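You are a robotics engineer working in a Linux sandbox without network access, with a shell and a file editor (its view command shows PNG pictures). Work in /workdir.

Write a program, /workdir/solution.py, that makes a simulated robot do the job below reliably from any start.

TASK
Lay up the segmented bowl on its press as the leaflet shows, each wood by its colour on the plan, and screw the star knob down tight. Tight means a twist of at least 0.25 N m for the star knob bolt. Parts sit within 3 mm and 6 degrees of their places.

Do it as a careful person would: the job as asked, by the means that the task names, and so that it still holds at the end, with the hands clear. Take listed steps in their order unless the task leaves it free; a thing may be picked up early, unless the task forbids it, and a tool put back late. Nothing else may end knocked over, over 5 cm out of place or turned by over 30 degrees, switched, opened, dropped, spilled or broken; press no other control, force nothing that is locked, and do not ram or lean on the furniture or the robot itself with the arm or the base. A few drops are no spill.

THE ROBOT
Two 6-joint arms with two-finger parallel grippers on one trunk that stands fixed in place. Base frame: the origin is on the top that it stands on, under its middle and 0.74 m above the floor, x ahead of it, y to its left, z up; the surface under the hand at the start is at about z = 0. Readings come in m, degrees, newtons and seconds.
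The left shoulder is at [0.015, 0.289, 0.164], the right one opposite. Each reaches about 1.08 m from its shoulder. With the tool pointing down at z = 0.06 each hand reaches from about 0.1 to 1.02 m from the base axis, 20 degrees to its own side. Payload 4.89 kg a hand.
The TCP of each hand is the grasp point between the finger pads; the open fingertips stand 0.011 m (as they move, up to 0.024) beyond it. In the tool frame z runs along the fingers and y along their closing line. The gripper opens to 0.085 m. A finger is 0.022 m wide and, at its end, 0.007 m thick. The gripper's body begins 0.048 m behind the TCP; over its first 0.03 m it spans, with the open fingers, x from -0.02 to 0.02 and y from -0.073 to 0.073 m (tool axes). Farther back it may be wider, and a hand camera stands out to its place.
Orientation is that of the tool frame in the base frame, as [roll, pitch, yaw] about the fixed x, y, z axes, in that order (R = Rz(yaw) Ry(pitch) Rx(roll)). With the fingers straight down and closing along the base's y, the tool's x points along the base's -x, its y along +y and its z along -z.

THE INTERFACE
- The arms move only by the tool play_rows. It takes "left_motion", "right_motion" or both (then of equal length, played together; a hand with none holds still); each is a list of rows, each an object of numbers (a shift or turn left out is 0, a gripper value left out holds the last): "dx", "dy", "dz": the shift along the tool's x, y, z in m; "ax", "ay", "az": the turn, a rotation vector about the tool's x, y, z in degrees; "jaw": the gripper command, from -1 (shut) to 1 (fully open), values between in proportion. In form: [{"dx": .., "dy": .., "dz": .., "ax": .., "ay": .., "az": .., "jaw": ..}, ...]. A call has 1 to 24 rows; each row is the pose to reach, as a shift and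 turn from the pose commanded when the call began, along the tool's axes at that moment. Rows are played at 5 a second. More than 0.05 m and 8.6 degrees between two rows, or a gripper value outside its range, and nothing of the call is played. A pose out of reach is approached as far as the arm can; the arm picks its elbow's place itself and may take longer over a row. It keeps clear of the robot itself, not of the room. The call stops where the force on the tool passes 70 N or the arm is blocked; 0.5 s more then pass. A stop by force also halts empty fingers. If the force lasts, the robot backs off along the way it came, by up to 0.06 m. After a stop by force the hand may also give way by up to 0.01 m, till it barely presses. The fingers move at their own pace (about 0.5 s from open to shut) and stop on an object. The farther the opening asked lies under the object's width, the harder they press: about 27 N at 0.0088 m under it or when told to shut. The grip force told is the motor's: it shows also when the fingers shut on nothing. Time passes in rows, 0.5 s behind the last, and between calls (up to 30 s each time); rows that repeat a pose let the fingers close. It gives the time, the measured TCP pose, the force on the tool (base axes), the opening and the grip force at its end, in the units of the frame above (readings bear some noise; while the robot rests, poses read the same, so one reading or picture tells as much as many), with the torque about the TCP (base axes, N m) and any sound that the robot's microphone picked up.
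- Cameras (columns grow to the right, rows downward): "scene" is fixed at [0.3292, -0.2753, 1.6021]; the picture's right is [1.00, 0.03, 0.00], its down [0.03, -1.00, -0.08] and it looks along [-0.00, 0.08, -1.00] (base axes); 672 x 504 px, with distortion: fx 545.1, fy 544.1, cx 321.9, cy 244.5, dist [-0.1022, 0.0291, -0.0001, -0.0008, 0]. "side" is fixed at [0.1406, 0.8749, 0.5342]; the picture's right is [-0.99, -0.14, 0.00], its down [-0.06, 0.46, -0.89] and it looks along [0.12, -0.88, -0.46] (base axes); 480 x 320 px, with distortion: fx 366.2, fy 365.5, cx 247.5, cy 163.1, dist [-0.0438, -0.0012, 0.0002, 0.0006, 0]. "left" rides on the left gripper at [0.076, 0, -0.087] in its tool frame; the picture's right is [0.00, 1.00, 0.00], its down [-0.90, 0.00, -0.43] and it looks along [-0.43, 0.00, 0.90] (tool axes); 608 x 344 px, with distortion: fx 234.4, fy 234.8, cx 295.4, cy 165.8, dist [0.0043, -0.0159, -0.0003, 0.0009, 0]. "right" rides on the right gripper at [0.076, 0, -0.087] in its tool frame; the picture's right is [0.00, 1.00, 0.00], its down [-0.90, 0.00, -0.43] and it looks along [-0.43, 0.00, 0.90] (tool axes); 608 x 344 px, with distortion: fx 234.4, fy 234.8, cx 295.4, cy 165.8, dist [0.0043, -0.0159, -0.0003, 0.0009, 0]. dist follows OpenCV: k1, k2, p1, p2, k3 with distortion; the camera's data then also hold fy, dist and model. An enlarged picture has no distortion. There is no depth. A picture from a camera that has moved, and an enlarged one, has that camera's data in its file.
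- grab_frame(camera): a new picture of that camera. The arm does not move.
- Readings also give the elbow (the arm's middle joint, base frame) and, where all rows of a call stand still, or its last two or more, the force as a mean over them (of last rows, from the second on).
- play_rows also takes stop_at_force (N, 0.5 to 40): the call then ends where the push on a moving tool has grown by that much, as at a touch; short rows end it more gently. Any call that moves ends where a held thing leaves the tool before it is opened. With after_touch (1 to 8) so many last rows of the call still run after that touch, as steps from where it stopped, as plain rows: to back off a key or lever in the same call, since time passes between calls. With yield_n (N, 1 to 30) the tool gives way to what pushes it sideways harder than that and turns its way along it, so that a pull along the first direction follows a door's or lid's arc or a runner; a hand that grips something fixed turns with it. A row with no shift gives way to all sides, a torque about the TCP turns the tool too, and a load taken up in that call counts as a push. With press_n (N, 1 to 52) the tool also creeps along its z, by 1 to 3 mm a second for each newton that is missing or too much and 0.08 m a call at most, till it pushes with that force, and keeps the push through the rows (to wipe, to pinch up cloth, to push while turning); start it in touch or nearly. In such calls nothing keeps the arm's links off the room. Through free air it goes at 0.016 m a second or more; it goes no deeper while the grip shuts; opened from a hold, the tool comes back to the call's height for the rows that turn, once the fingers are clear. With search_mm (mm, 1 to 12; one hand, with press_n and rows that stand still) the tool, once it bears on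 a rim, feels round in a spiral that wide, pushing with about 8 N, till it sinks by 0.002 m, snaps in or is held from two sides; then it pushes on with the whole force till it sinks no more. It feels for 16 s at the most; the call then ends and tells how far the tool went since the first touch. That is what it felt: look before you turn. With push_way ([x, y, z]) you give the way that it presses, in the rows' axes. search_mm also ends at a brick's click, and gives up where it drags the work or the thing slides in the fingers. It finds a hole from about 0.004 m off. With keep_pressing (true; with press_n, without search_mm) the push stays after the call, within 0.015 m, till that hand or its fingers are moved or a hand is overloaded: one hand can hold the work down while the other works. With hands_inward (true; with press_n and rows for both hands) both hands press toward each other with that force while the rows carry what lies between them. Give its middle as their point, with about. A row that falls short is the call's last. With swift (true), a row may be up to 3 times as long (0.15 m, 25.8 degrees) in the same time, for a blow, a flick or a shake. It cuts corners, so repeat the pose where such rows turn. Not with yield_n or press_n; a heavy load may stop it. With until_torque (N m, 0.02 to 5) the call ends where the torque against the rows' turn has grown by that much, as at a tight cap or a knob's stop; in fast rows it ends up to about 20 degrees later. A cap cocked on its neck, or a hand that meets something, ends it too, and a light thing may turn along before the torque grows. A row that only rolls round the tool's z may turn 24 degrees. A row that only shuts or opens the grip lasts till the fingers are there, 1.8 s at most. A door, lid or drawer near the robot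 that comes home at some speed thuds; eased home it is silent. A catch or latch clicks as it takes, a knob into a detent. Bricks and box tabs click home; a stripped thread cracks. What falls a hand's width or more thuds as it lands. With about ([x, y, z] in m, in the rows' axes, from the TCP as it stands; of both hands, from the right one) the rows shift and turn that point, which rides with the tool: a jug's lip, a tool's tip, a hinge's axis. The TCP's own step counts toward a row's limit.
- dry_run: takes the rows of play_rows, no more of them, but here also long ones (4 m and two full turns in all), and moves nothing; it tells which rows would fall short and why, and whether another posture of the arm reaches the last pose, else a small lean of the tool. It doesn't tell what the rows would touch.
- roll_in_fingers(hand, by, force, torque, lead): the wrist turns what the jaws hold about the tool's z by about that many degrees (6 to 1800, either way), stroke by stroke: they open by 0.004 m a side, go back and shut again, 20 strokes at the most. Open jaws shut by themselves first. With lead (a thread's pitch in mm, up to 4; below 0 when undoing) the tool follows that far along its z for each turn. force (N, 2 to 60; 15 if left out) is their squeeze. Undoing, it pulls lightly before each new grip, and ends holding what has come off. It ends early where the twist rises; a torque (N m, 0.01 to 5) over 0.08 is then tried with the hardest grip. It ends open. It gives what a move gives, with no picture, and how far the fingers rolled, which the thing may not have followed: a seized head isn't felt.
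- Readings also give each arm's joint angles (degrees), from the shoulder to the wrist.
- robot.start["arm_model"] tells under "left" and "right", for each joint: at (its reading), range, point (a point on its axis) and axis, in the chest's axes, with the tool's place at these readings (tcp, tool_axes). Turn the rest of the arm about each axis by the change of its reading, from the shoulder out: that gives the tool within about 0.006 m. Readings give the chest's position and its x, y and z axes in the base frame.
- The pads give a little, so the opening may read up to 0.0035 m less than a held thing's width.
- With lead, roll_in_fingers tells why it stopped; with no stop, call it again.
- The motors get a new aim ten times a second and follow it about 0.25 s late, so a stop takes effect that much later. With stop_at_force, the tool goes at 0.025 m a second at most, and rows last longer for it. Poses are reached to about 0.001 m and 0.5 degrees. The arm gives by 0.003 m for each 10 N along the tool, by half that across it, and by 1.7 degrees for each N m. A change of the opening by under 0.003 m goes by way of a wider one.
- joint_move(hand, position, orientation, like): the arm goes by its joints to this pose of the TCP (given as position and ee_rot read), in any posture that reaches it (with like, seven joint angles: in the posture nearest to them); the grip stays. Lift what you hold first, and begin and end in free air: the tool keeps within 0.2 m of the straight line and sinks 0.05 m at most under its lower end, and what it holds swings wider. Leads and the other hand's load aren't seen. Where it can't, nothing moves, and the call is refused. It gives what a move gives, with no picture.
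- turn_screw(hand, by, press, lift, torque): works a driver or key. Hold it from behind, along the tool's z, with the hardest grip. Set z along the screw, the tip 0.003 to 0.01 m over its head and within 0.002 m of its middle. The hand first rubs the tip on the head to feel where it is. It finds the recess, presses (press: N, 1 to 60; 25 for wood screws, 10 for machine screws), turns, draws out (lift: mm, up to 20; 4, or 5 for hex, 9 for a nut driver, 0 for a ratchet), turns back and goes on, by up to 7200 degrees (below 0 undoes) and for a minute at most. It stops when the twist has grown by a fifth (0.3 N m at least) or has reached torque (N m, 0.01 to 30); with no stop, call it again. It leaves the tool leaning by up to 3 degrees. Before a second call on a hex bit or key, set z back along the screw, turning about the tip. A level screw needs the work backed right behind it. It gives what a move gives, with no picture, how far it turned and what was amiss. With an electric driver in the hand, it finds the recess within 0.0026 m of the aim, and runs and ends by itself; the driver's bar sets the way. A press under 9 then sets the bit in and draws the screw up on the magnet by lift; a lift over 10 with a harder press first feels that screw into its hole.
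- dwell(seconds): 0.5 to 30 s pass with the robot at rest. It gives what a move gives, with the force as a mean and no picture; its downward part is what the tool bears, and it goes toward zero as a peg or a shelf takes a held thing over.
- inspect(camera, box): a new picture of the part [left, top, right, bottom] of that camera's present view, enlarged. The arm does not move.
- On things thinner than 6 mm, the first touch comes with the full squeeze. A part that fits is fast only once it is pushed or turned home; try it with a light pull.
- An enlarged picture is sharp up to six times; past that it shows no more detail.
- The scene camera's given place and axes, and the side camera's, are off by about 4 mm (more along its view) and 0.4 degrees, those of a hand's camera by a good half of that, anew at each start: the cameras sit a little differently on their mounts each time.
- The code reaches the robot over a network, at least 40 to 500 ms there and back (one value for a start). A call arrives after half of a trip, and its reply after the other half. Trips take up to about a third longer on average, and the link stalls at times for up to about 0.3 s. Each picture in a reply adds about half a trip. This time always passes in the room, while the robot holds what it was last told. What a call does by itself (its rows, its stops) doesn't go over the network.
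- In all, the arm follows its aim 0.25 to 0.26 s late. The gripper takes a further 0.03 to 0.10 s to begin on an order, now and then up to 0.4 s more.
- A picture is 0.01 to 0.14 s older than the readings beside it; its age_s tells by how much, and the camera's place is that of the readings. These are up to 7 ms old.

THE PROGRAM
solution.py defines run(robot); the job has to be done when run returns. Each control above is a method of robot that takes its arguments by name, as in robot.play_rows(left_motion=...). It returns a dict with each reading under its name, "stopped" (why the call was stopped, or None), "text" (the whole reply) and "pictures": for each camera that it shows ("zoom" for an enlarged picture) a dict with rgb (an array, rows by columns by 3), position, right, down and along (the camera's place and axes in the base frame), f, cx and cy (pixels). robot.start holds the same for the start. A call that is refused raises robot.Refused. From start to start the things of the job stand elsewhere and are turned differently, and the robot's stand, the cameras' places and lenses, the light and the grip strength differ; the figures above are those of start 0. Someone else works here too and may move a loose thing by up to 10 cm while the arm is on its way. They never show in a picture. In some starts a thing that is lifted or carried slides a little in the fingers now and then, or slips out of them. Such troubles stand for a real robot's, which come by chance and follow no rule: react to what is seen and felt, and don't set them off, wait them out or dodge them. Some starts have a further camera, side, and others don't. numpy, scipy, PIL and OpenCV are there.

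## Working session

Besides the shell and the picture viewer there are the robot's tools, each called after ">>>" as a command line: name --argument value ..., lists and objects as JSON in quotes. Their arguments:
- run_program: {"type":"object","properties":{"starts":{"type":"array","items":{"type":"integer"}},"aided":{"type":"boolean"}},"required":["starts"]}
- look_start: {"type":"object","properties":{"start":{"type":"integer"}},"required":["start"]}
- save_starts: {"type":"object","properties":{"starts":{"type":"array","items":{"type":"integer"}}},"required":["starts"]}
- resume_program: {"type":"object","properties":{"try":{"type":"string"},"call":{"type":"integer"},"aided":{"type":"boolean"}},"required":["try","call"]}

Start 0 reads:
time_s: 0.0
left_position: [0.55, 0.1105, 0.2965]
left_ee_rot: [180.0, 0.0, -180.0]
left_wrist_force: [0.7, -0.1, -0.5]
left_torque: [0.0, -0.02, 0.01]
left_finger_gap: 0.085
left_gripper_force: 0.1
left_joint angles: [18.9, 10.1, 0.0, 86.4, 96.4, 90.0, 18.9]
left_elbow: [0.1282, 0.3888, 0.582]
right_position: [0.4865, -0.2797, 0.35]
right_ee_rot: [180.0, 0.0, 180.0]
right_wrist_force: [-0.5, 0.2, -0.1]
right_torque: [-0.01, 0.03, 0.01]
right_finger_gap: 0.0851
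right_gripper_force: 0.0
right_joint angles: [0.8, -8.6, 0.0, 97.5, 88.9, 90.0, 0.8]
right_elbow: [-0.0033, -0.4148, 0.5847]
chest position: [-0.0, -0.0, 0.164]
chest axes: [[1.0, 0.0, 0.0], [0.0, 1.0, 0.0], [0.0, 0.0, 1.0]]
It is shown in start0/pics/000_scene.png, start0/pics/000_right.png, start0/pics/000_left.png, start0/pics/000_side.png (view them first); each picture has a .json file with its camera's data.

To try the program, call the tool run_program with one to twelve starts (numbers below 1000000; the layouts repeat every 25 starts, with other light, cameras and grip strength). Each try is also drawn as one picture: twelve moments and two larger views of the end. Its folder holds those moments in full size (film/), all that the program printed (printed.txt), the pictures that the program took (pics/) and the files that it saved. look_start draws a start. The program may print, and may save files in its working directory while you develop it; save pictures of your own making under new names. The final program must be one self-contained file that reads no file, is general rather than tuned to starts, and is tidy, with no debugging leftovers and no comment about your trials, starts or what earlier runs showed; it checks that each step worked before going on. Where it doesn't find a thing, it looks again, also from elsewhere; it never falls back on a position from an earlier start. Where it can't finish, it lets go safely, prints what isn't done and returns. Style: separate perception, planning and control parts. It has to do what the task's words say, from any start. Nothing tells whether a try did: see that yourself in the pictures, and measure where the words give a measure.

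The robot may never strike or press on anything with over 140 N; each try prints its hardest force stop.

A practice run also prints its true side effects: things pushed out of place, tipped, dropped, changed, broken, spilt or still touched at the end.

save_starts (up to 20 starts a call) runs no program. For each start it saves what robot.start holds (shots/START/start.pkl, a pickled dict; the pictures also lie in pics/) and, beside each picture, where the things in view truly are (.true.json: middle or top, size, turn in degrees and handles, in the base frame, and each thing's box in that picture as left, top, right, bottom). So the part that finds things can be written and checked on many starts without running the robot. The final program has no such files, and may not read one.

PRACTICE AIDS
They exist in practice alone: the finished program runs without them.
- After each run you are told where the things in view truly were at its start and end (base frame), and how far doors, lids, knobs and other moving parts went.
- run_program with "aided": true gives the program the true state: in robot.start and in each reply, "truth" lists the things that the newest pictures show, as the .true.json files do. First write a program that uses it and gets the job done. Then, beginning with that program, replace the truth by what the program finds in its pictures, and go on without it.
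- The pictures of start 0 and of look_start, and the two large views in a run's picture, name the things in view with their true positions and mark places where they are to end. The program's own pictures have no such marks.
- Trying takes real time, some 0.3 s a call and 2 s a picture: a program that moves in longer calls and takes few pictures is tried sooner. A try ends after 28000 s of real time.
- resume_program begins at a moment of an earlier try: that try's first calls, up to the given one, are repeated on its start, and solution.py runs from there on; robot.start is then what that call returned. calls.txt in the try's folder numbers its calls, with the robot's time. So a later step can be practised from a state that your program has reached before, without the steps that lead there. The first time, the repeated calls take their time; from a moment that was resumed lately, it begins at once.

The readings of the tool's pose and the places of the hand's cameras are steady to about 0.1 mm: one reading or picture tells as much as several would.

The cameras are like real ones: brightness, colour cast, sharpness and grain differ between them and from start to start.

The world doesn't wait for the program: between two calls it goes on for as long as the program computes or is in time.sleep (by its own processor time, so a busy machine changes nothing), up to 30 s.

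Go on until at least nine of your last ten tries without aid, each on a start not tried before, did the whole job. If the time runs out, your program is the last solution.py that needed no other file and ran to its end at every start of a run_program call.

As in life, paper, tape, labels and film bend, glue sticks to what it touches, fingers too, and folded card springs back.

```bash
cd /workdir; ls -laR . | head -50; cat start0/pics/*.json; nproc; free -g; python3 -V
```

```text
.:
total 16
drwxr-xr-x  4 agent agent 4096 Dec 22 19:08 .
drwxr-xr-x 22 root  root  4096 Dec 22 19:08 ..
drwxr-xr-x  2 agent agent 4096 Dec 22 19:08 pics
drwxr-xr-x  3 agent agent 4096 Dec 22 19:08 start0

./pics:
total 8
drwxr-xr-x 2 agent agent 4096 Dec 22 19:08 .
drwxr-xr-x 4 agent agent 4096 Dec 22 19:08 ..

./start0:
total 12
drwxr-xr-x 3 agent agent 4096 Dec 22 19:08 .
drwxr-xr-x 4 agent agent 4096 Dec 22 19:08 ..
drwxr-xr-x 2 agent agent 4096 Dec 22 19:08 pics

./start0/pics:
total 1236
drwxr-xr-x 2 agent agent   4096 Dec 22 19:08 .
drwxr-xr-x 3 agent agent   4096 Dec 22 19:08 ..
-rw-r--r-- 1 agent agent    270 Jan  1  1970 000_left.json
-rw-r--r-- 1 agent agent 298654 Jan  1  1970 000_left.png
-rw-r--r-- 1 agent agent    275 Jan  1  1970 000_right.json
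-rw-r--r-- 1 agent agent 286741 Jan  1  1970 000_right.png
-rw-r--r-- 1 agent agent    277 Jan  1  1970 000_scene.json
-rw-r--r-- 1 agent agent 411439 Jan  1  1970 000_scene.png
-rw-r--r-- 1 agent agent    278 Jan  1  1970 000_side.json
-rw-r--r-- 1 agent agent 235945 Jan  1  1970 000_side.png
{"position": [0.4744, 0.112, 0.3843], "right": [-0.0005, 1.0, -0.0002], "down": [0.9022, 0.0004, 0.4313], "along": [0.4313, 0.0, -0.9022], "f": 234.4, "cx": 295.4, "cy": 165.8, "fy": 234.8, "dist": [0.0043, -0.0159, -0.0003, 0.0009, 0], "model": "radial", "age_s": 0.11}{"position": [0.4107, -0.2791, 0.4368], "right": [-0.0004, 1.0, 0.0002], "down": [0.9023, 0.0003, 0.4311], "along": [0.4311, 0.0004, -0.9023], "f": 234.4, "cx": 295.4, "cy": 165.8, "fy": 234.8, "dist": [0.0043, -0.0159, -0.0003, 0.0009, 0], "model": "radial", "age_s": 0.136}{"position": [0.3292, -0.2753, 1.6021], "right": [0.9997, 0.0253, 0.0], "down": [0.0252, -0.9966, -0.0787], "along": [-0.002, 0.0787, -0.9969], "f": 545.1, "cx": 321.9, "cy": 244.5, "fy": 544.1, "dist": [-0.1022, 0.0291, -0.0001, -0.0008, 0], "model": "radial", "age_s": 0.128}{"position": [0.1406, 0.8749, 0.5342], "right": [-0.9907, -0.1358, 0.0], "down": [-0.0627, 0.4574, -0.8871], "along": [0.1205, -0.8789, -0.4616], "f": 366.2, "cx": 247.5, "cy": 163.1, "fy": 365.5, "dist": [-0.0438, -0.0012, 0.0002, 0.0006, 0], "model": "radial", "age_s": 0.123}2
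               total        used        free      shared  buff/cache   available
Mem:               3           0           3           0           0           3
Swap:              0           0           0
Python 3.13.15
```

View /workdir/start0/pics/000_scene.png

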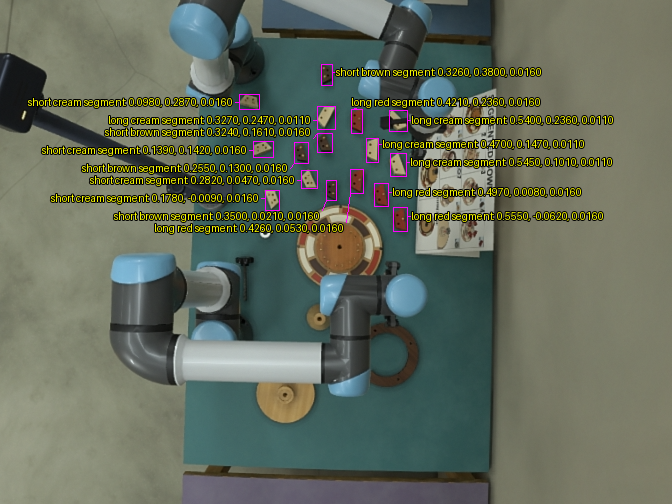

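View /workdir/start0/pics/000_right.png

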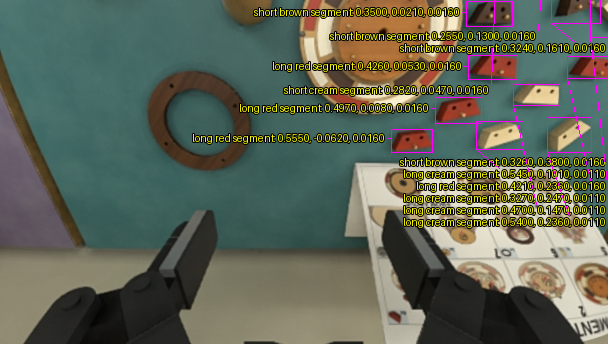

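View /workdir/start0/pics/000_left.png

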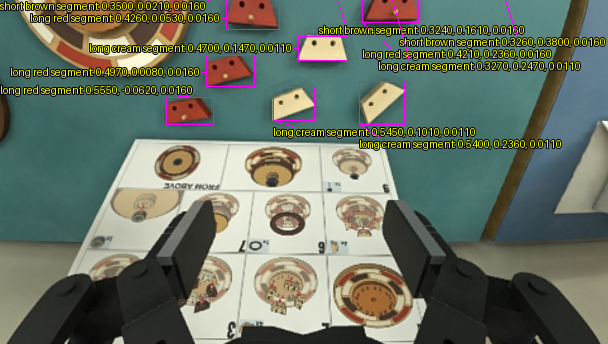

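View /workdir/start0/pics/000_side.png

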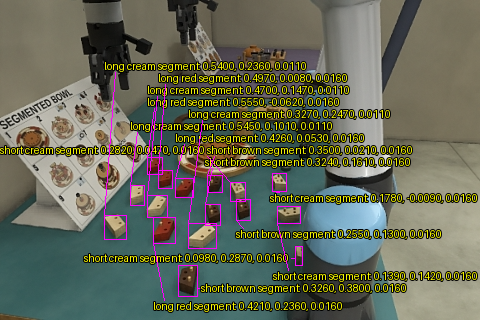

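>>> save_starts --starts '[0,1,2,3,4,5,6,7,8,9,10,11,12,13,14,15,16,17,18,19]'

```text
shots/0: start.pkl, pics/000_scene.true.json, pics/000_right.true.json, pics/000_left.true.json, pics/000_side.true.json
shots/1: start.pkl, pics/000_scene.true.json, pics/000_right.true.json, pics/000_left.true.json, pics/000_side.true.json
shots/2: start.pkl, pics/000_scene.true.json, pics/000_right.true.json, pics/000_left.true.json, pics/000_side.true.json
shots/3: start.pkl, pics/000_scene.true.json, pics/000_right.true.json, pics/000_left.true.json, pics/000_side.true.json
shots/4: start.pkl, pics/000_scene.true.json, pics/000_right.true.json, pics/000_left.true.json, pics/000_side.true.json
shots/5: start.pkl, pics/000_scene.true.json, pics/000_right.true.json, pics/000_left.true.json, pics/000_side.true.json
shots/6: start.pkl, pics/000_scene.true.json, pics/000_right.true.json, pics/000_left.true.json, pics/000_side.true.json
shots/7: start.pkl, pics/000_scene.true.json, pics/000_right.true.json, pics/000_left.true.json, pics/000_side.true.json
shots/8: start.pkl, pics/000_scene.true.json, pics/000_right.true.json, pics/000_left.true.json, pics/000_side.true.json
shots/9: start.pkl, pics/000_scene.true.json, pics/000_right.true.json, pics/000_left.true.json, pics/000_side.true.json
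shots/10: start.pkl, pics/000_scene.true.json, pics/000_right.true.json, pics/000_left.true.json, pics/000_side.true.json
shots/11: start.pkl, pics/000_scene.true.json, pics/000_right.true.json, pics/000_left.true.json, pics/000_side.true.json
shots/12: start.pkl, pics/000_scene.true.json, pics/000_right.true.json, pics/000_left.true.json, pics/000_side.true.json
shots/13: start.pkl, pics/000_scene.true.json, pics/000_right.true.json, pics/000_left.true.json, pics/000_side.true.json
shots/14: start.pkl, pics/000_scene.true.json, pics/000_right.true.json, pics/000_left.true.json, pics/000_side.true.json
shots/15: start.pkl, pics/000_scene.true.json, pics/000_right.true.json, pics/000_left.true.json, pics/000_side.true.json
shots/16: start.pkl, pics/000_scene.true.json, pics/000_right.true.json, pics/000_left.true.json, pics/000_side.true.json
shots/17: start.pkl, pics/000_scene.true.json, pics/000_right.true.json, pics/000_left.true.json, pics/000_side.true.json
shots/18: start.pkl, pics/000_scene.true.json, pics/000_right.true.json, pics/000_left.true.json, pics/000_side.true.json
shots/19: start.pkl, pics/000_scene.true.json, pics/000_right.true.json, pics/000_left.true.json, pics/000_side.true.json
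```

>>> look_start --start 1

```text
time_s: 0.0
left_position: [0.4945, 0.3366, 0.351]
left_ee_rot: [180.0, 0.0, 180.0]
left_wrist_force: [-0.5, 0.3, -0.2]
left_torque: [0.01, 0.02, -0.04]
left_finger_gap: 0.0852
left_gripper_force: 0.0
left_joint angles: [-6.8, -9.5, 0.0, 98.1, 88.6, 90.0, -6.8]
left_elbow: [-0.0081, 0.4084, 0.5835]
right_position: [0.5846, -0.1801, 0.2815]
right_ee_rot: [180.0, 0.0, -180.0]
right_wrist_force: [-0.7, 0.9, 0.2]
right_torque: [0.02, -0.01, 0.0]
right_finger_gap: 0.0851
right_gripper_force: 0.0
right_joint angles: [11.1, 10.0, 0.0, 88.7, 98.7, 90.0, 11.1]
right_elbow: [0.1296, -0.4016, 0.5823]
chest position: [0.0001, 0.0, 0.1639]
chest axes: [[1.0, -0.0002, 0.0], [0.0002, 1.0, 0.0], [0.0, 0.0, 1.0]]
pictures: runs/002_start1/pics/000_scene.png, runs/002_start1/pics/000_right.png, runs/002_start1/pics/000_left.png, runs/002_start1/pics/000_side.png
```

```bash
cd /workdir; ls -R shots/0 runs; cat shots/0/pics/000_scene.true.json; python3 -c "
import pickle
s=pickle.load(open('shots/0/start.pkl','rb'))
for k,v in s.items():
    if k!='pictures': print(k,v)
for k,v in s['pictures'].items(): print(k,{a:(b if a!='rgb' else b.shape) for a,b in v.items()})
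"
```

```text
runs:
002_start1

runs/002_start1:
pics

runs/002_start1/pics:
000_left.json
000_left.png
000_right.json
000_right.png
000_scene.json
000_scene.png
000_side.json
000_side.png

shots/0:
pics
start.pkl

shots/0/pics:
000_left.json
000_left.png
000_left.true.json
000_right.json
000_right.png
000_right.true.json
000_scene.json
000_scene.png
000_scene.true.json
000_side.json
000_side.png
000_side.true.json
{"time_s": 0.0, "things": [{"name": "short cream segment", "centre": [0.178, -0.009, 0.016], "size": [0.059, 0.028, 0.031], "yaw": 112.0, "tilt": 0, "foot_top_z": [0.0, 0.031], "box": [265, 190, 279, 210]}, {"name": "short brown segment", "centre": [0.255, 0.13, 0.016], "size": [0.059, 0.028, 0.031], "yaw": -74.0, "tilt": 0, "foot_top_z": [0.0, 0.031], "box": [294, 142, 308, 163]}, {"name": "short cream segment", "centre": [0.098, 0.287, 0.016], "size": [0.059, 0.028, 0.031], "yaw": 166.0, "tilt": 0, "foot_top_z": [0.0, 0.031], "box": [239, 94, 259, 109]}, {"name": "short brown segment", "centre": [0.324, 0.161, 0.016], "size": [0.059, 0.028, 0.031], "yaw": -68.0, "tilt": 0, "foot_top_z": [0.0, 0.031], "box": [317, 133, 332, 152]}, {"name": "short cream segment", "centre": [0.139, 0.142, 0.016], "size": [0.059, 0.028, 0.031], "yaw": -157.0, "tilt": 0, "foot_top_z": [0.0, 0.031], "box": [253, 141, 273, 157]}, {"name": "short brown segment", "centre": [0.35, 0.021, 0.016], "size": [0.059, 0.028, 0.031], "yaw": -90.0, "tilt": 0, "foot_top_z": [0.0, 0.031], "box": [326, 180, 336, 200]}, {"name": "short cream segment", "centre": [0.282, 0.047, 0.016], "size": [0.059, 0.028, 0.031], "yaw": -65.0, "tilt": 0, "foot_top_z": [0.0, 0.031], "box": [301, 170, 317, 188]}, {"name": "short brown segment", "centre": [0.326, 0.38, 0.016], "size": [0.059, 0.028, 0.031], "yaw":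 97.0, "tilt": 0, "foot_top_z": [0.0, 0.031], "box": [321, 64, 332, 85]}, {"name": "long red segment", "centre": [0.426, 0.053, 0.016], "size": [0.069, 0.03, 0.031], "yaw": -95.0, "tilt": 0, "foot_top_z": [0.0, 0.031], "box": [350, 169, 363, 193]}, {"name": "long cream segment", "centre": [0.545, 0.101, 0.011], "size": [0.069, 0.03, 0.022], "yaw": -70.0, "tilt": 0, "foot_top_z": [0.0, 0.022], "box": [390, 153, 406, 176]}, {"name": "long red segment", "centre": [0.421, 0.236, 0.016], "size": [0.069, 0.03, 0.031], "yaw": -90.0, "tilt": 0, "foot_top_z": [0.0, 0.031], "box": [351, 109, 362, 133]}, {"name": "long cream segment", "centre": [0.327, 0.247, 0.011], "size": [0.069, 0.03, 0.022], "yaw": -116.0, "tilt": 0, "foot_top_z": [0.0, 0.022], "box": [317, 106, 335, 129]}, {"name": "long red segment", "centre": [0.555, -0.062, 0.016], "size": [0.069, 0.03, 0.031], "yaw": -82.0, "tilt": 0, "foot_top_z": [0.0, 0.031], "box": [393, 207, 407, 231]}, {"name": "long cream segment", "centre": [0.47, 0.147, 0.011], "size": [0.069, 0.03, 0.022], "yaw": -91.0, "tilt": 0, "foot_top_z": [0.0, 0.022], "box": [366, 138, 378, 162]}, {"name": "long red segment", "centre": [0.497, 0.008, 0.016], "size": [0.069, 0.03, 0.031], "yaw": -77.0, "tilt": 0, "foot_top_z": [0.0, 0.031], "box": [374, 183, 388, 206]}, {"name": "long cream segment", "centre": [0.54, 0.236, 0.011], "size": [0.069, 0.03, 0.022], "yaw": -44.0, "tilt": 0, "foot_top_z": [0.0, 0.022], "box": [389, 110, 407, 131]}]}stopped None
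text time_s: 0.0
left_position: [0.55, 0.1105, 0.2965]
left_ee_rot: [180.0, 0.0, -180.0]
left_wrist_force: [0.7, -0.1, -0.5]
left_torque: [0.0, -0.02, 0.01]
left_finger_gap: 0.085
left_gripper_force: 0.1
left_joint angles: [18.9, 10.1, 0.0, 86.4, 96.4, 90.0, 18.9]
left_elbow: [0.1282, 0.3888, 0.582]
right_position: [0.4865, -0.2797, 0.35]
right_ee_rot: [180.0, 0.0, 180.0]
right_wrist_force: [-0.5, 0.2, -0.1]
right_torque: [-0.01, 0.03, 0.01]
right_finger_gap: 0.0851
right_gripper_force: 0.0
right_joint angles: [0.8, -8.6, 0.0, 97.5, 88.9, 90.0, 0.8]
right_elbow: [-0.0033, -0.4148, 0.5847]
chest position: [-0.0, -0.0, 0.164]
chest axes: [[1.0, 0.0, 0.0], [0.0, 1.0, 0.0], [0.0, 0.0, 1.0]]
time_s 0.0
left_position [0.55, 0.1105, 0.2965]
left_ee_rot [180.0, 0.0, -180.0]
left_wrist_force [0.7, -0.1, -0.5]
left_torque [0.0, -0.02, 0.01]
left_finger_gap 0.085
left_gripper_force 0.1
left_joint angles [18.9, 10.1, 0.0, 86.4, 96.4, 90.0, 18.9]
left_elbow [0.1282, 0.3888, 0.582]
right_position [0.4865, -0.2797, 0.35]
right_ee_rot [180.0, 0.0, 180.0]
right_wrist_force [-0.5, 0.2, -0.1]
right_torque [-0.01, 0.03, 0.01]
right_finger_gap 0.0851
right_gripper_force 0.0
right_joint angles [0.8, -8.6, 0.0, 97.5, 88.9, 90.0, 0.8]
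right_elbow [-0.0033, -0.4148, 0.5847]
chest position [-0.0, -0.0, 0.164]
chest axes [[1.0, 0.0, 0.0], [0.0, 1.0, 0.0], [0.0, 0.0, 1.0]]
arm_model {'left': {'at': [18.9, 10.06, 0.0, 86.36, 96.45, 89.99, 18.91], 'range': [[-170.0, 170.0], [-95.0, 112.0], [0.0, 0.0], [2.0, 164.0], [-66.0, 273.0], [-170.0, 170.0], [-175.0, 175.0]], 'point': [[0.06, 0.42, 0.0], [0.0153, 0.2894, 0.0], [0.0153, 0.2894, 0.0], [0.128, 0.3893, 0.4185], [0.4965, 0.2631, 0.3747], [0.4554, 0.143, 0.3747], [0.55, 0.1106, 0.2747]], 'axis': [[0.0, 0.0, -1.0], [0.3239, 0.9461, 0.0], [0.0, 0.0, 0.0], [0.3239, 0.9461, 0.0], [-0.3239, -0.9461, 0.0], [0.9461, -0.3239, 0.0005], [-0.0004, 0.0004, 1.0]], 'slides': [False, False, False, False, False, False, False], 'tcp': [0.5501, 0.1105, 0.1327], 'tool_axes': [[-1.0, -0.0002, -0.0004], [-0.0002, 1.0, -0.0004], [0.0004, -0.0004, -1.0]]}, 'right': {'at': [0.83, -8.61, 0.0, 97.46, 88.86, 89.99, 0.83], 'range': [[-170.0, 170.0], [-95.0, 112.0], [0.0, 0.0], [2.0, 164.0], [-66.0, 273.0], [-170.0, 170.0], [-175.0, 175.0]], 'point': [[0.06, -0.42, 0.0], [0.058, -0.282, 0.0], [0.058, -0.282, 0.0], [-0.0037, -0.4139, 0.4203], [0.3882, -0.4082, 0.4281], [0.3863, -0.2813, 0.4281], [0.4864, -0.2798, 0.3281]], 'axis': [[0.0, 0.0, 1.0], [-0.0145, 0.9999, 0.0], [0.0, 0.0, 0.0], [-0.0145, 0.9999, 0.0], [0.0145, -0.9999, 0.0], [-0.9999, -0.0145, -0.0001], [0.0001, 0.0001, -1.0]], 'slides': [False, False, False, False, False, False, False], 'tcp': [0.4864, -0.2798, 0.186], 'tool_axes': [[-1.0, 0.0, -0.0001], [0.0, 1.0, 0.0001], [0.0001, 0.0001, -1.0]]}}
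scene {'position': array([ 0.3292, -0.2753,  1.6021]), 'right': array([0.9997, 0.0253, 0.    ]), 'down': array([ 0.0252, -0.9966, -0.0787]), 'along': array([-0.002 ,  0.0787, -0.9969]), 'f': 545.1, 'cx': 321.9, 'cy': 244.5, 'fy': 544.1, 'dist': array([-1.022e-01,  2.910e-02, -1.000e-04, -8.000e-04,  0.000e+00]), 'model': 'radial', 'age_s': 0.128, 'rgb': (504, 672, 3)}
right {'position': array([ 0.4107, -0.2791,  0.4368]), 'right': array([-4.e-04,  1.e+00,  2.e-04]), 'down': array([9.023e-01, 3.000e-04, 4.311e-01]), 'along': array([ 4.311e-01,  4.000e-04, -9.023e-01]), 'f': 234.4, 'cx': 295.4, 'cy': 165.8, 'fy': 234.8, 'dist': array([ 0.0043, -0.0159, -0.0003,  0.0009,  0.    ]), 'model': 'radial', 'age_s': 0.136, 'rgb': (344, 608, 3)}
left {'position': array([0.4744, 0.112 , 0.3843]), 'right': array([-5.e-04,  1.e+00, -2.e-04]), 'down': array([9.022e-01, 4.000e-04, 4.313e-01]), 'along': array([ 0.4313,  0.    , -0.9022]), 'f': 234.4, 'cx': 295.4, 'cy': 165.8, 'fy': 234.8, 'dist': array([ 0.0043, -0.0159, -0.0003,  0.0009,  0.    ]), 'model': 'radial', 'age_s': 0.11, 'rgb': (344, 608, 3)}
side {'position': array([0.1406, 0.8749, 0.5342]), 'right': array([-0.9907, -0.1358,  0.    ]), 'down': array([-0.0627,  0.4574, -0.8871]), 'along': array([ 0.1205, -0.8789, -0.4616]), 'f': 366.2, 'cx': 247.5, 'cy': 163.1, 'fy': 365.5, 'dist': array([-0.0438, -0.0012,  0.0002,  0.0006,  0.    ]), 'model': 'radial', 'age_s': 0.123, 'rgb': (320, 480, 3)}
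```

View /workdir/runs/002_start1/pics/000_scene.png

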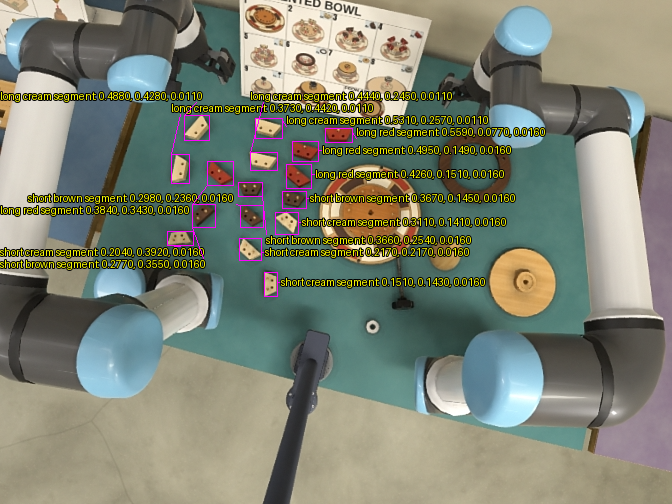

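```bash
cd /workdir; mkdir -p dev; cat > dev/mont.py <<'E'
import pickle,cv2,numpy as np
ims=[]
for i in range(20):
    s=pickle.load(open(f'shots/{i}/start.pkl','rb'))
    p=s['pictures']
    print(i,list(p),p['scene']['rgb'].shape,p['scene']['position'],p['scene']['along'],p['scene']['f'],p['left']['rgb'].shape,p['left']['f'],p['right']['f'],s['left_position'],s['right_position'],s['chest position'])
    im=cv2.resize(p['scene']['rgb'],(672,504))[:,:,::-1].copy()
    cv2.putText(im,str(i),(10,30),0,1,(0,0,255),2)
    ims.append(im)
for k in range(0,20,6):
    g=ims[k:k+6]
    while len(g)<6:g.append(np.zeros_like(ims[0]))
    cv2.imwrite(f'dev/m{k//6}.png',np.vstack([np.hstack(g[:3]),np.hstack(g[3:])]))
E
python3 dev/mont.py; for c in left right side; do python3 -c "
import json
print([t['name'] for t in json.load(open('shots/0/pics/000_$c.true.json'))['things']])"; done; cat shots/*/pics/*.true.json | grep -o '"name": "[^"]*"' | sort | uniq -c
```

```text
0 ['scene', 'right', 'left', 'side'] (504, 672, 3) [ 0.3292 -0.2753  1.6021] [-0.002   0.0787 -0.9969] 545.1 (344, 608, 3) 234.4 234.4 [0.55, 0.1105, 0.2965] [0.4865, -0.2797, 0.35] [-0.0, -0.0, 0.164]
1 ['scene', 'right', 'left', 'side'] (504, 672, 3) [0.1263 0.0061 1.1919] [ 0.1263  0.0327 -0.9915] 487.9 (344, 608, 3) 234.4 234.4 [0.4945, 0.3366, 0.351] [0.5846, -0.1801, 0.2815] [0.0001, 0.0, 0.1639]
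2 ['scene', 'right', 'left', 'side'] (504, 672, 3) [-0.1729 -0.3815  1.4532] [ 0.3485  0.306  -0.8859] 634.0 (344, 608, 3) 234.4 234.4 [0.6775, 0.3328, 0.2723] [0.5362, -0.165, 0.3054] [0.0001, 0.0, 0.1639]
3 ['scene', 'right', 'left', 'side'] (504, 672, 3) [ 0.0902 -0.2343  1.152 ] [ 0.1132  0.2275 -0.9672] 515.3 (344, 608, 3) 234.4 234.4 [0.5283, 0.1889, 0.3321] [0.5273, -0.1909, 0.3153] [0.0, -0.0001, 0.164]
4 ['scene', 'right', 'left', 'side'] (504, 672, 3) [ 0.1194 -0.1623  1.1796] [ 0.2297  0.1668 -0.9589] 554.2 (344, 608, 3) 234.4 234.4 [0.5237, 0.2011, 0.2623] [0.6233, -0.2259, 0.3265] [-0.0001, 0.0, 0.1641]
5 ['scene', 'right', 'left', 'side'] (504, 672, 3) [-0.1017 -0.0988  1.1543] [ 0.4065  0.0904 -0.9092] 634.0 (344, 608, 3) 234.4 234.4 [0.5251, 0.1981, 0.3432] [0.5415, -0.1467, 0.2708] [0.0, 0.0001, 0.1639]
6 ['scene', 'right', 'left', 'side'] (504, 672, 3) [ 0.3328 -0.2953  1.5796] [-0.0174  0.0846 -0.9963] 634.0 (344, 608, 3) 234.4 234.4 [0.6202, 0.1398, 0.2825] [0.5558, -0.3024, 0.2612] [0.0, -0.0001, 0.1642]
7 ['scene', 'right', 'left', 'side'] (504, 672, 3) [ 0.0515 -0.3834  1.1983] [ 0.1373  0.3243 -0.9359] 380.6 (344, 608, 3) 234.4 234.4 [0.6394, 0.3872, 0.3349] [0.6738, -0.2929, 0.2797] [0.0, -0.0001, 0.1639]
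8 ['scene', 'right', 'left', 'side'] (504, 672, 3) [ 0.125  -0.0365  1.2115] [ 0.1387 -0.0435 -0.9894] 518.2 (344, 608, 3) 234.4 234.4 [0.5359, 0.1662, 0.2565] [0.5447, -0.32, 0.3195] [-0.0001, 0.0001, 0.164]
9 ['scene', 'right', 'left', 'side'] (504, 672, 3) [ 0.0819 -0.1291  1.1535] [ 0.2187  0.2338 -0.9474] 449.6 (344, 608, 3) 234.4 234.4 [0.6515, 0.3495, 0.2751] [0.5447, -0.1335, 0.2636] [-0.0, 0.0002, 0.1641]
10 ['scene', 'right', 'left', 'side'] (504, 672, 3) [ 0.0533 -0.02    1.1711] [ 0.1789 -0.0075 -0.9838] 505.0 (344, 608, 3) 234.4 234.4 [0.5279, 0.1901, 0.3187] [0.5791, -0.2851, 0.2676] [0.0001, -0.0001, 0.1642]
11 ['scene', 'right', 'left', 'side'] (504, 672, 3) [ 0.0022 -0.0153  1.213 ] [ 0.2385  0.0635 -0.9691] 566.6 (344, 608, 3) 234.4 234.4 [0.456, 0.3269, 0.3444] [0.5547, -0.0842, 0.3338] [0.0001, -0.0, 0.1642]
12 ['scene', 'right', 'left', 'side'] (504, 672, 3) [ 0.0377 -0.1139  1.2124] [ 0.2606  0.0978 -0.9605] 578.3 (344, 608, 3) 234.4 234.4 [0.5185, 0.3246, 0.263] [0.5375, -0.1608, 0.3432] [-0.0001, -0.0001, 0.164]
13 ['scene', 'right', 'left', 'side'] (504, 672, 3) [ 0.0711 -0.1608  1.2026] [ 0.2077  0.2129 -0.9548] 588.7 (344, 608, 3) 234.4 234.4 [0.5713, 0.2577, 0.2699] [0.5405, -0.15, 0.2971] [-0.0, 0.0, 0.1638]
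14 ['scene', 'right', 'left', 'side'] (504, 672, 3) [0.0546 0.1075 1.1482] [ 0.2585 -0.0042 -0.966 ] 405.8 (344, 608, 3) 234.4 234.4 [0.6023, 0.3112, 0.347] [0.5337, -0.1728, 0.289] [-0.0, 0.0001, 0.1639]
15 ['scene', 'right', 'left', 'side'] (504, 672, 3) [ 0.1115 -0.1667  1.2438] [ 0.1515  0.1387 -0.9787] 493.1 (344, 608, 3) 234.4 234.4 [0.6208, 0.1343, 0.2639] [0.5027, -0.3855, 0.3191] [0.0, -0.0001, 0.1642]
16 ['scene', 'right', 'left', 'side'] (504, 672, 3) [ 0.2534 -0.1536  1.1903] [ 0.0137  0.1235 -0.9922] 472.5 (344, 608, 3) 234.4 234.4 [0.4875, 0.2776, 0.3239] [0.64, -0.1646, 0.2769] [0.0001, -0.0, 0.164]
17 ['scene', 'right', 'left', 'side'] (504, 672, 3) [ 0.0351 -0.1029  1.2286] [ 0.221   0.0238 -0.975 ] 599.2 (344, 608, 3) 234.4 234.4 [0.5347, 0.1701, 0.3229] [0.5417, -0.3039, 0.2853] [0.0, 0.0, 0.1639]
18 ['scene', 'right', 'left', 'side'] (504, 672, 3) [ 0.0713 -0.0276  1.2683] [ 0.1507  0.0088 -0.9885] 436.4 (344, 608, 3) 234.4 234.4 [0.6053, 0.2622, 0.2685] [0.5264, -0.194, 0.3196] [-0.0002, -0.0001, 0.1639]
19 ['scene', 'right', 'left', 'side'] (504, 672, 3) [ 0.0834 -0.1274  1.1923] [ 0.1543  0.2047 -0.9666] 441.2 (344, 608, 3) 234.4 234.4 [0.5401, 0.3672, 0.3474] [0.5328, -0.1755, 0.3457] [0.0002, 0.0001, 0.1643]
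['short cream segment', 'short brown segment', 'short cream segment', 'short brown segment', 'short cream segment', 'short brown segment', 'short cream segment', 'short brown segment', 'long red segment', 'long cream segment', 'long red segment', 'long cream segment', 'long red segment', 'long cream segment', 'long red segment', 'long cream segment']
['short cream segment', 'short brown segment', 'short cream segment', 'short brown segment', 'short cream segment', 'short brown segment', 'short cream segment', 'short brown segment', 'long red segment', 'long cream segment', 'long red segment', 'long cream segment', 'long red segment', 'long cream segment', 'long red segment', 'long cream segment']
['short cream segment', 'short brown segment', 'short cream segment', 'short brown segment', 'short cream segment', 'short brown segment', 'short cream segment', 'short brown segment', 'long red segment', 'long cream segment', 'long red segment', 'long cream segment', 'long red segment', 'long cream segment', 'long red segment', 'long cream segment']
      8 "name": "brown rim ring"
    320 "name": "long cream segment"
    320 "name": "long red segment"
    316 "name": "short brown segment"
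    316 "name": "short cream segment"
```

View /workdir/dev/m0.png

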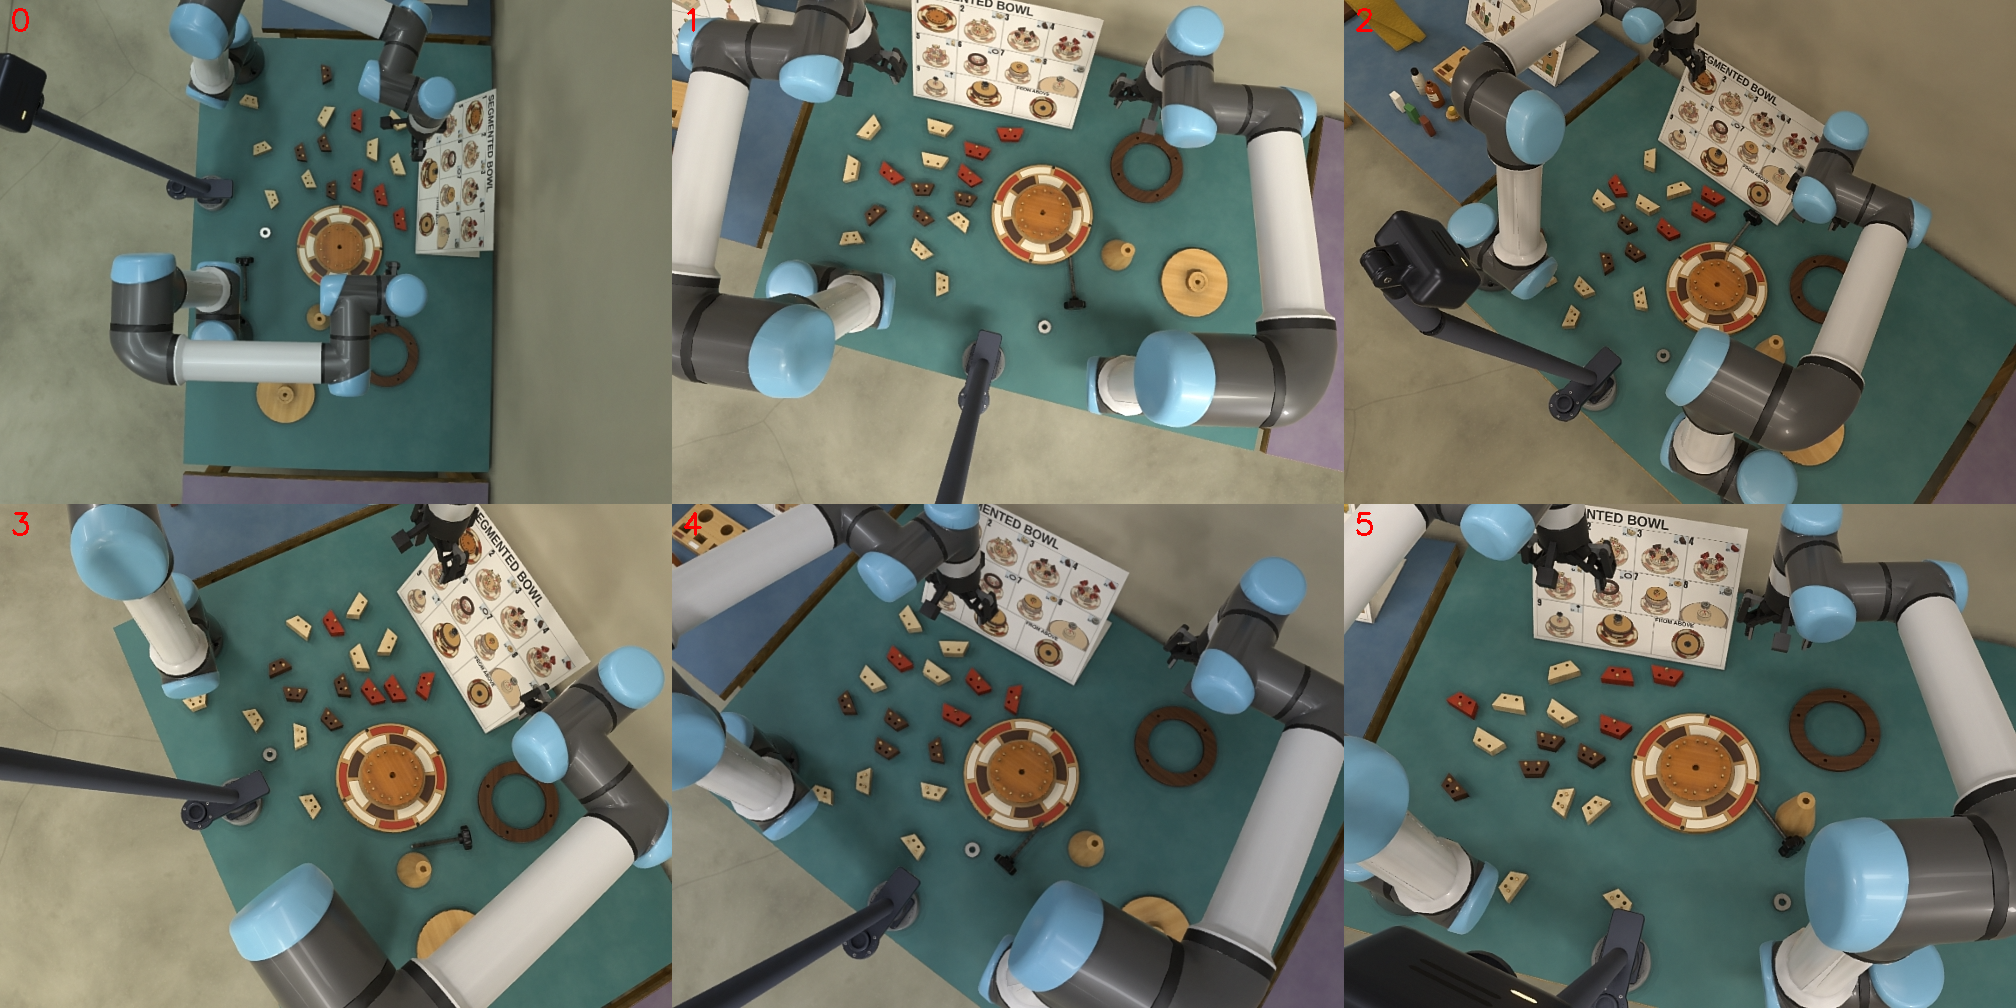

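View /workdir/dev/m1.png

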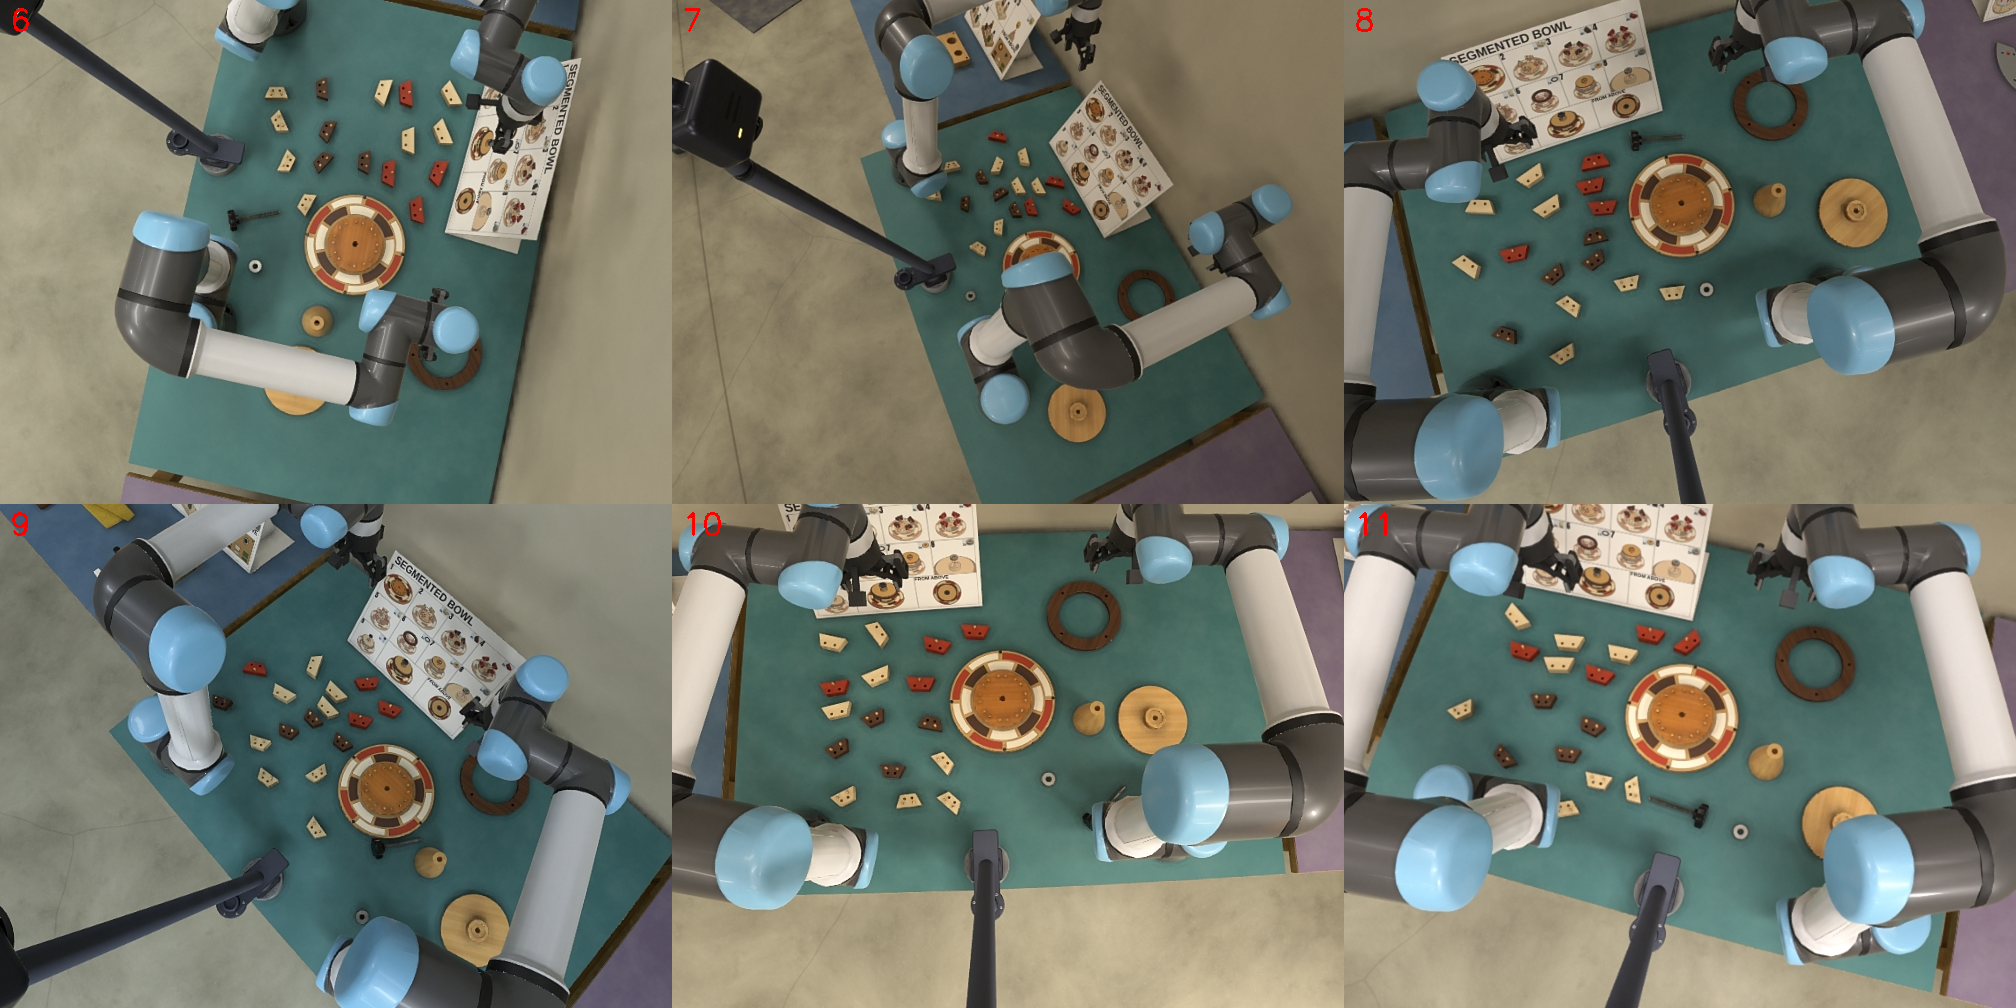

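View /workdir/dev/m2.png

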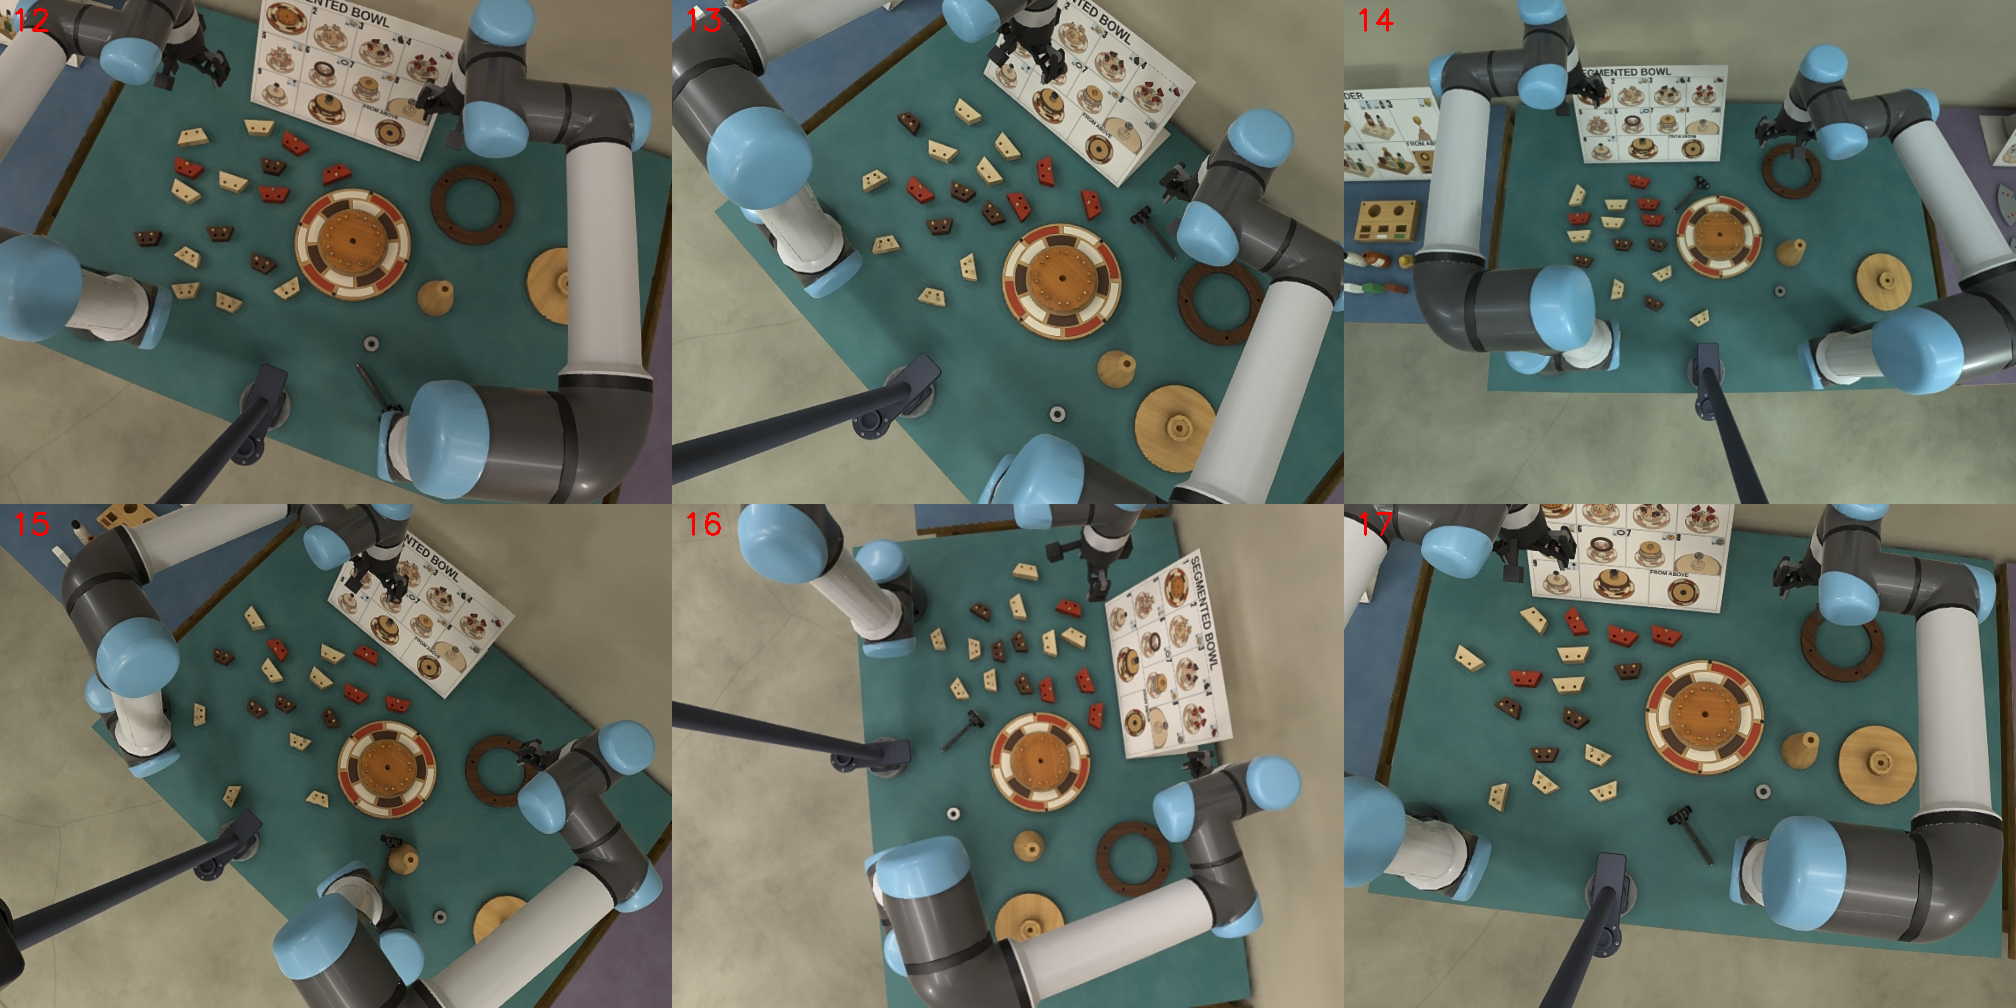

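```bash
cd /workdir; cat > dev/lib0.py <<'E'
import numpy as np, cv2, math, pickle
from scipy.spatial.transform import Rotation as Rot
def Rrpy(r): return Rot.from_euler('xyz',r,degrees=True).as_matrix()
def down(yaw=0,pitch=0):
    return Rot.from_euler('z',yaw,degrees=True).as_matrix()@Rot.from_euler('y',pitch,degrees=True).as_matrix()@np.diag([-1.,1,-1])
class Arm:
    def __init__(s,robot,name):
        s.robot=robot;s.name=name;s.sync(robot.start)
    def sync(s,r):
        s.p=np.array(r[s.name+'_position']);s.R=Rrpy(r[s.name+'_ee_rot']);s.last=r
    def go(s,p,R=None,jaw=None,step=0.04,astep=8,hold=1,**kw):
        p=np.array(p,float);R=s.R if R is None else R
        while True:
            d=s.R.T@(p-s.p);w=Rot.from_matrix(s.R.T@R).as_rotvec(degrees=True)
            n=max(1,math.ceil(np.linalg.norm(d)/step),math.ceil(np.linalg.norm(w)/astep))
            m=min(n,24-hold)
            rows=[]
            for i in list(range(1,m+1))+[m]*hold:
                row=dict(zip(['dx','dy','dz','ax','ay','az'],map(float,np.r_[d,w]*i/n)))
                if jaw is not None: row['jaw']=jaw
                rows.append(row)
            r=s.robot.play_rows(**{s.name+'_motion':rows},**kw)
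            s.last=r
            if r['stopped']:
                print('STOP',r['stopped']);s.sync(r);return r
            s.p=s.p+s.R@d*m/n;s.R=s.R@Rot.from_rotvec(w*m/n,degrees=True).as_matrix()
            if m==n:return r
E
cat dev/lib0.py > solution.py; cat >> solution.py <<'E'
def run(robot):
    L=Arm(robot,'left');R=Arm(robot,'right')
    r=L.go([0.45,0.33,0.35]);print(r['text'],list(r['pictures']))
    r=R.go([0.52,0.05,0.27],down(0,-25));print(r['text'],list(r['pictures']))
    r=robot.grab_frame(camera='right');print(r['text'])
    for x in (130,240,350):
        for y in (30,110,190):
            r=robot.inspect(camera='right',box=[x,y,x+130,y+100])
    print(r['text'],{k:(v if k!='rgb' else v.shape) for k,v in r['pictures']['zoom'].items()})
    r=robot.inspect(camera='scene',box=[235,0,440,135])
    r=robot.inspect(camera='scene',box=[310,150,430,270])
E
```

```text
(no output)
```

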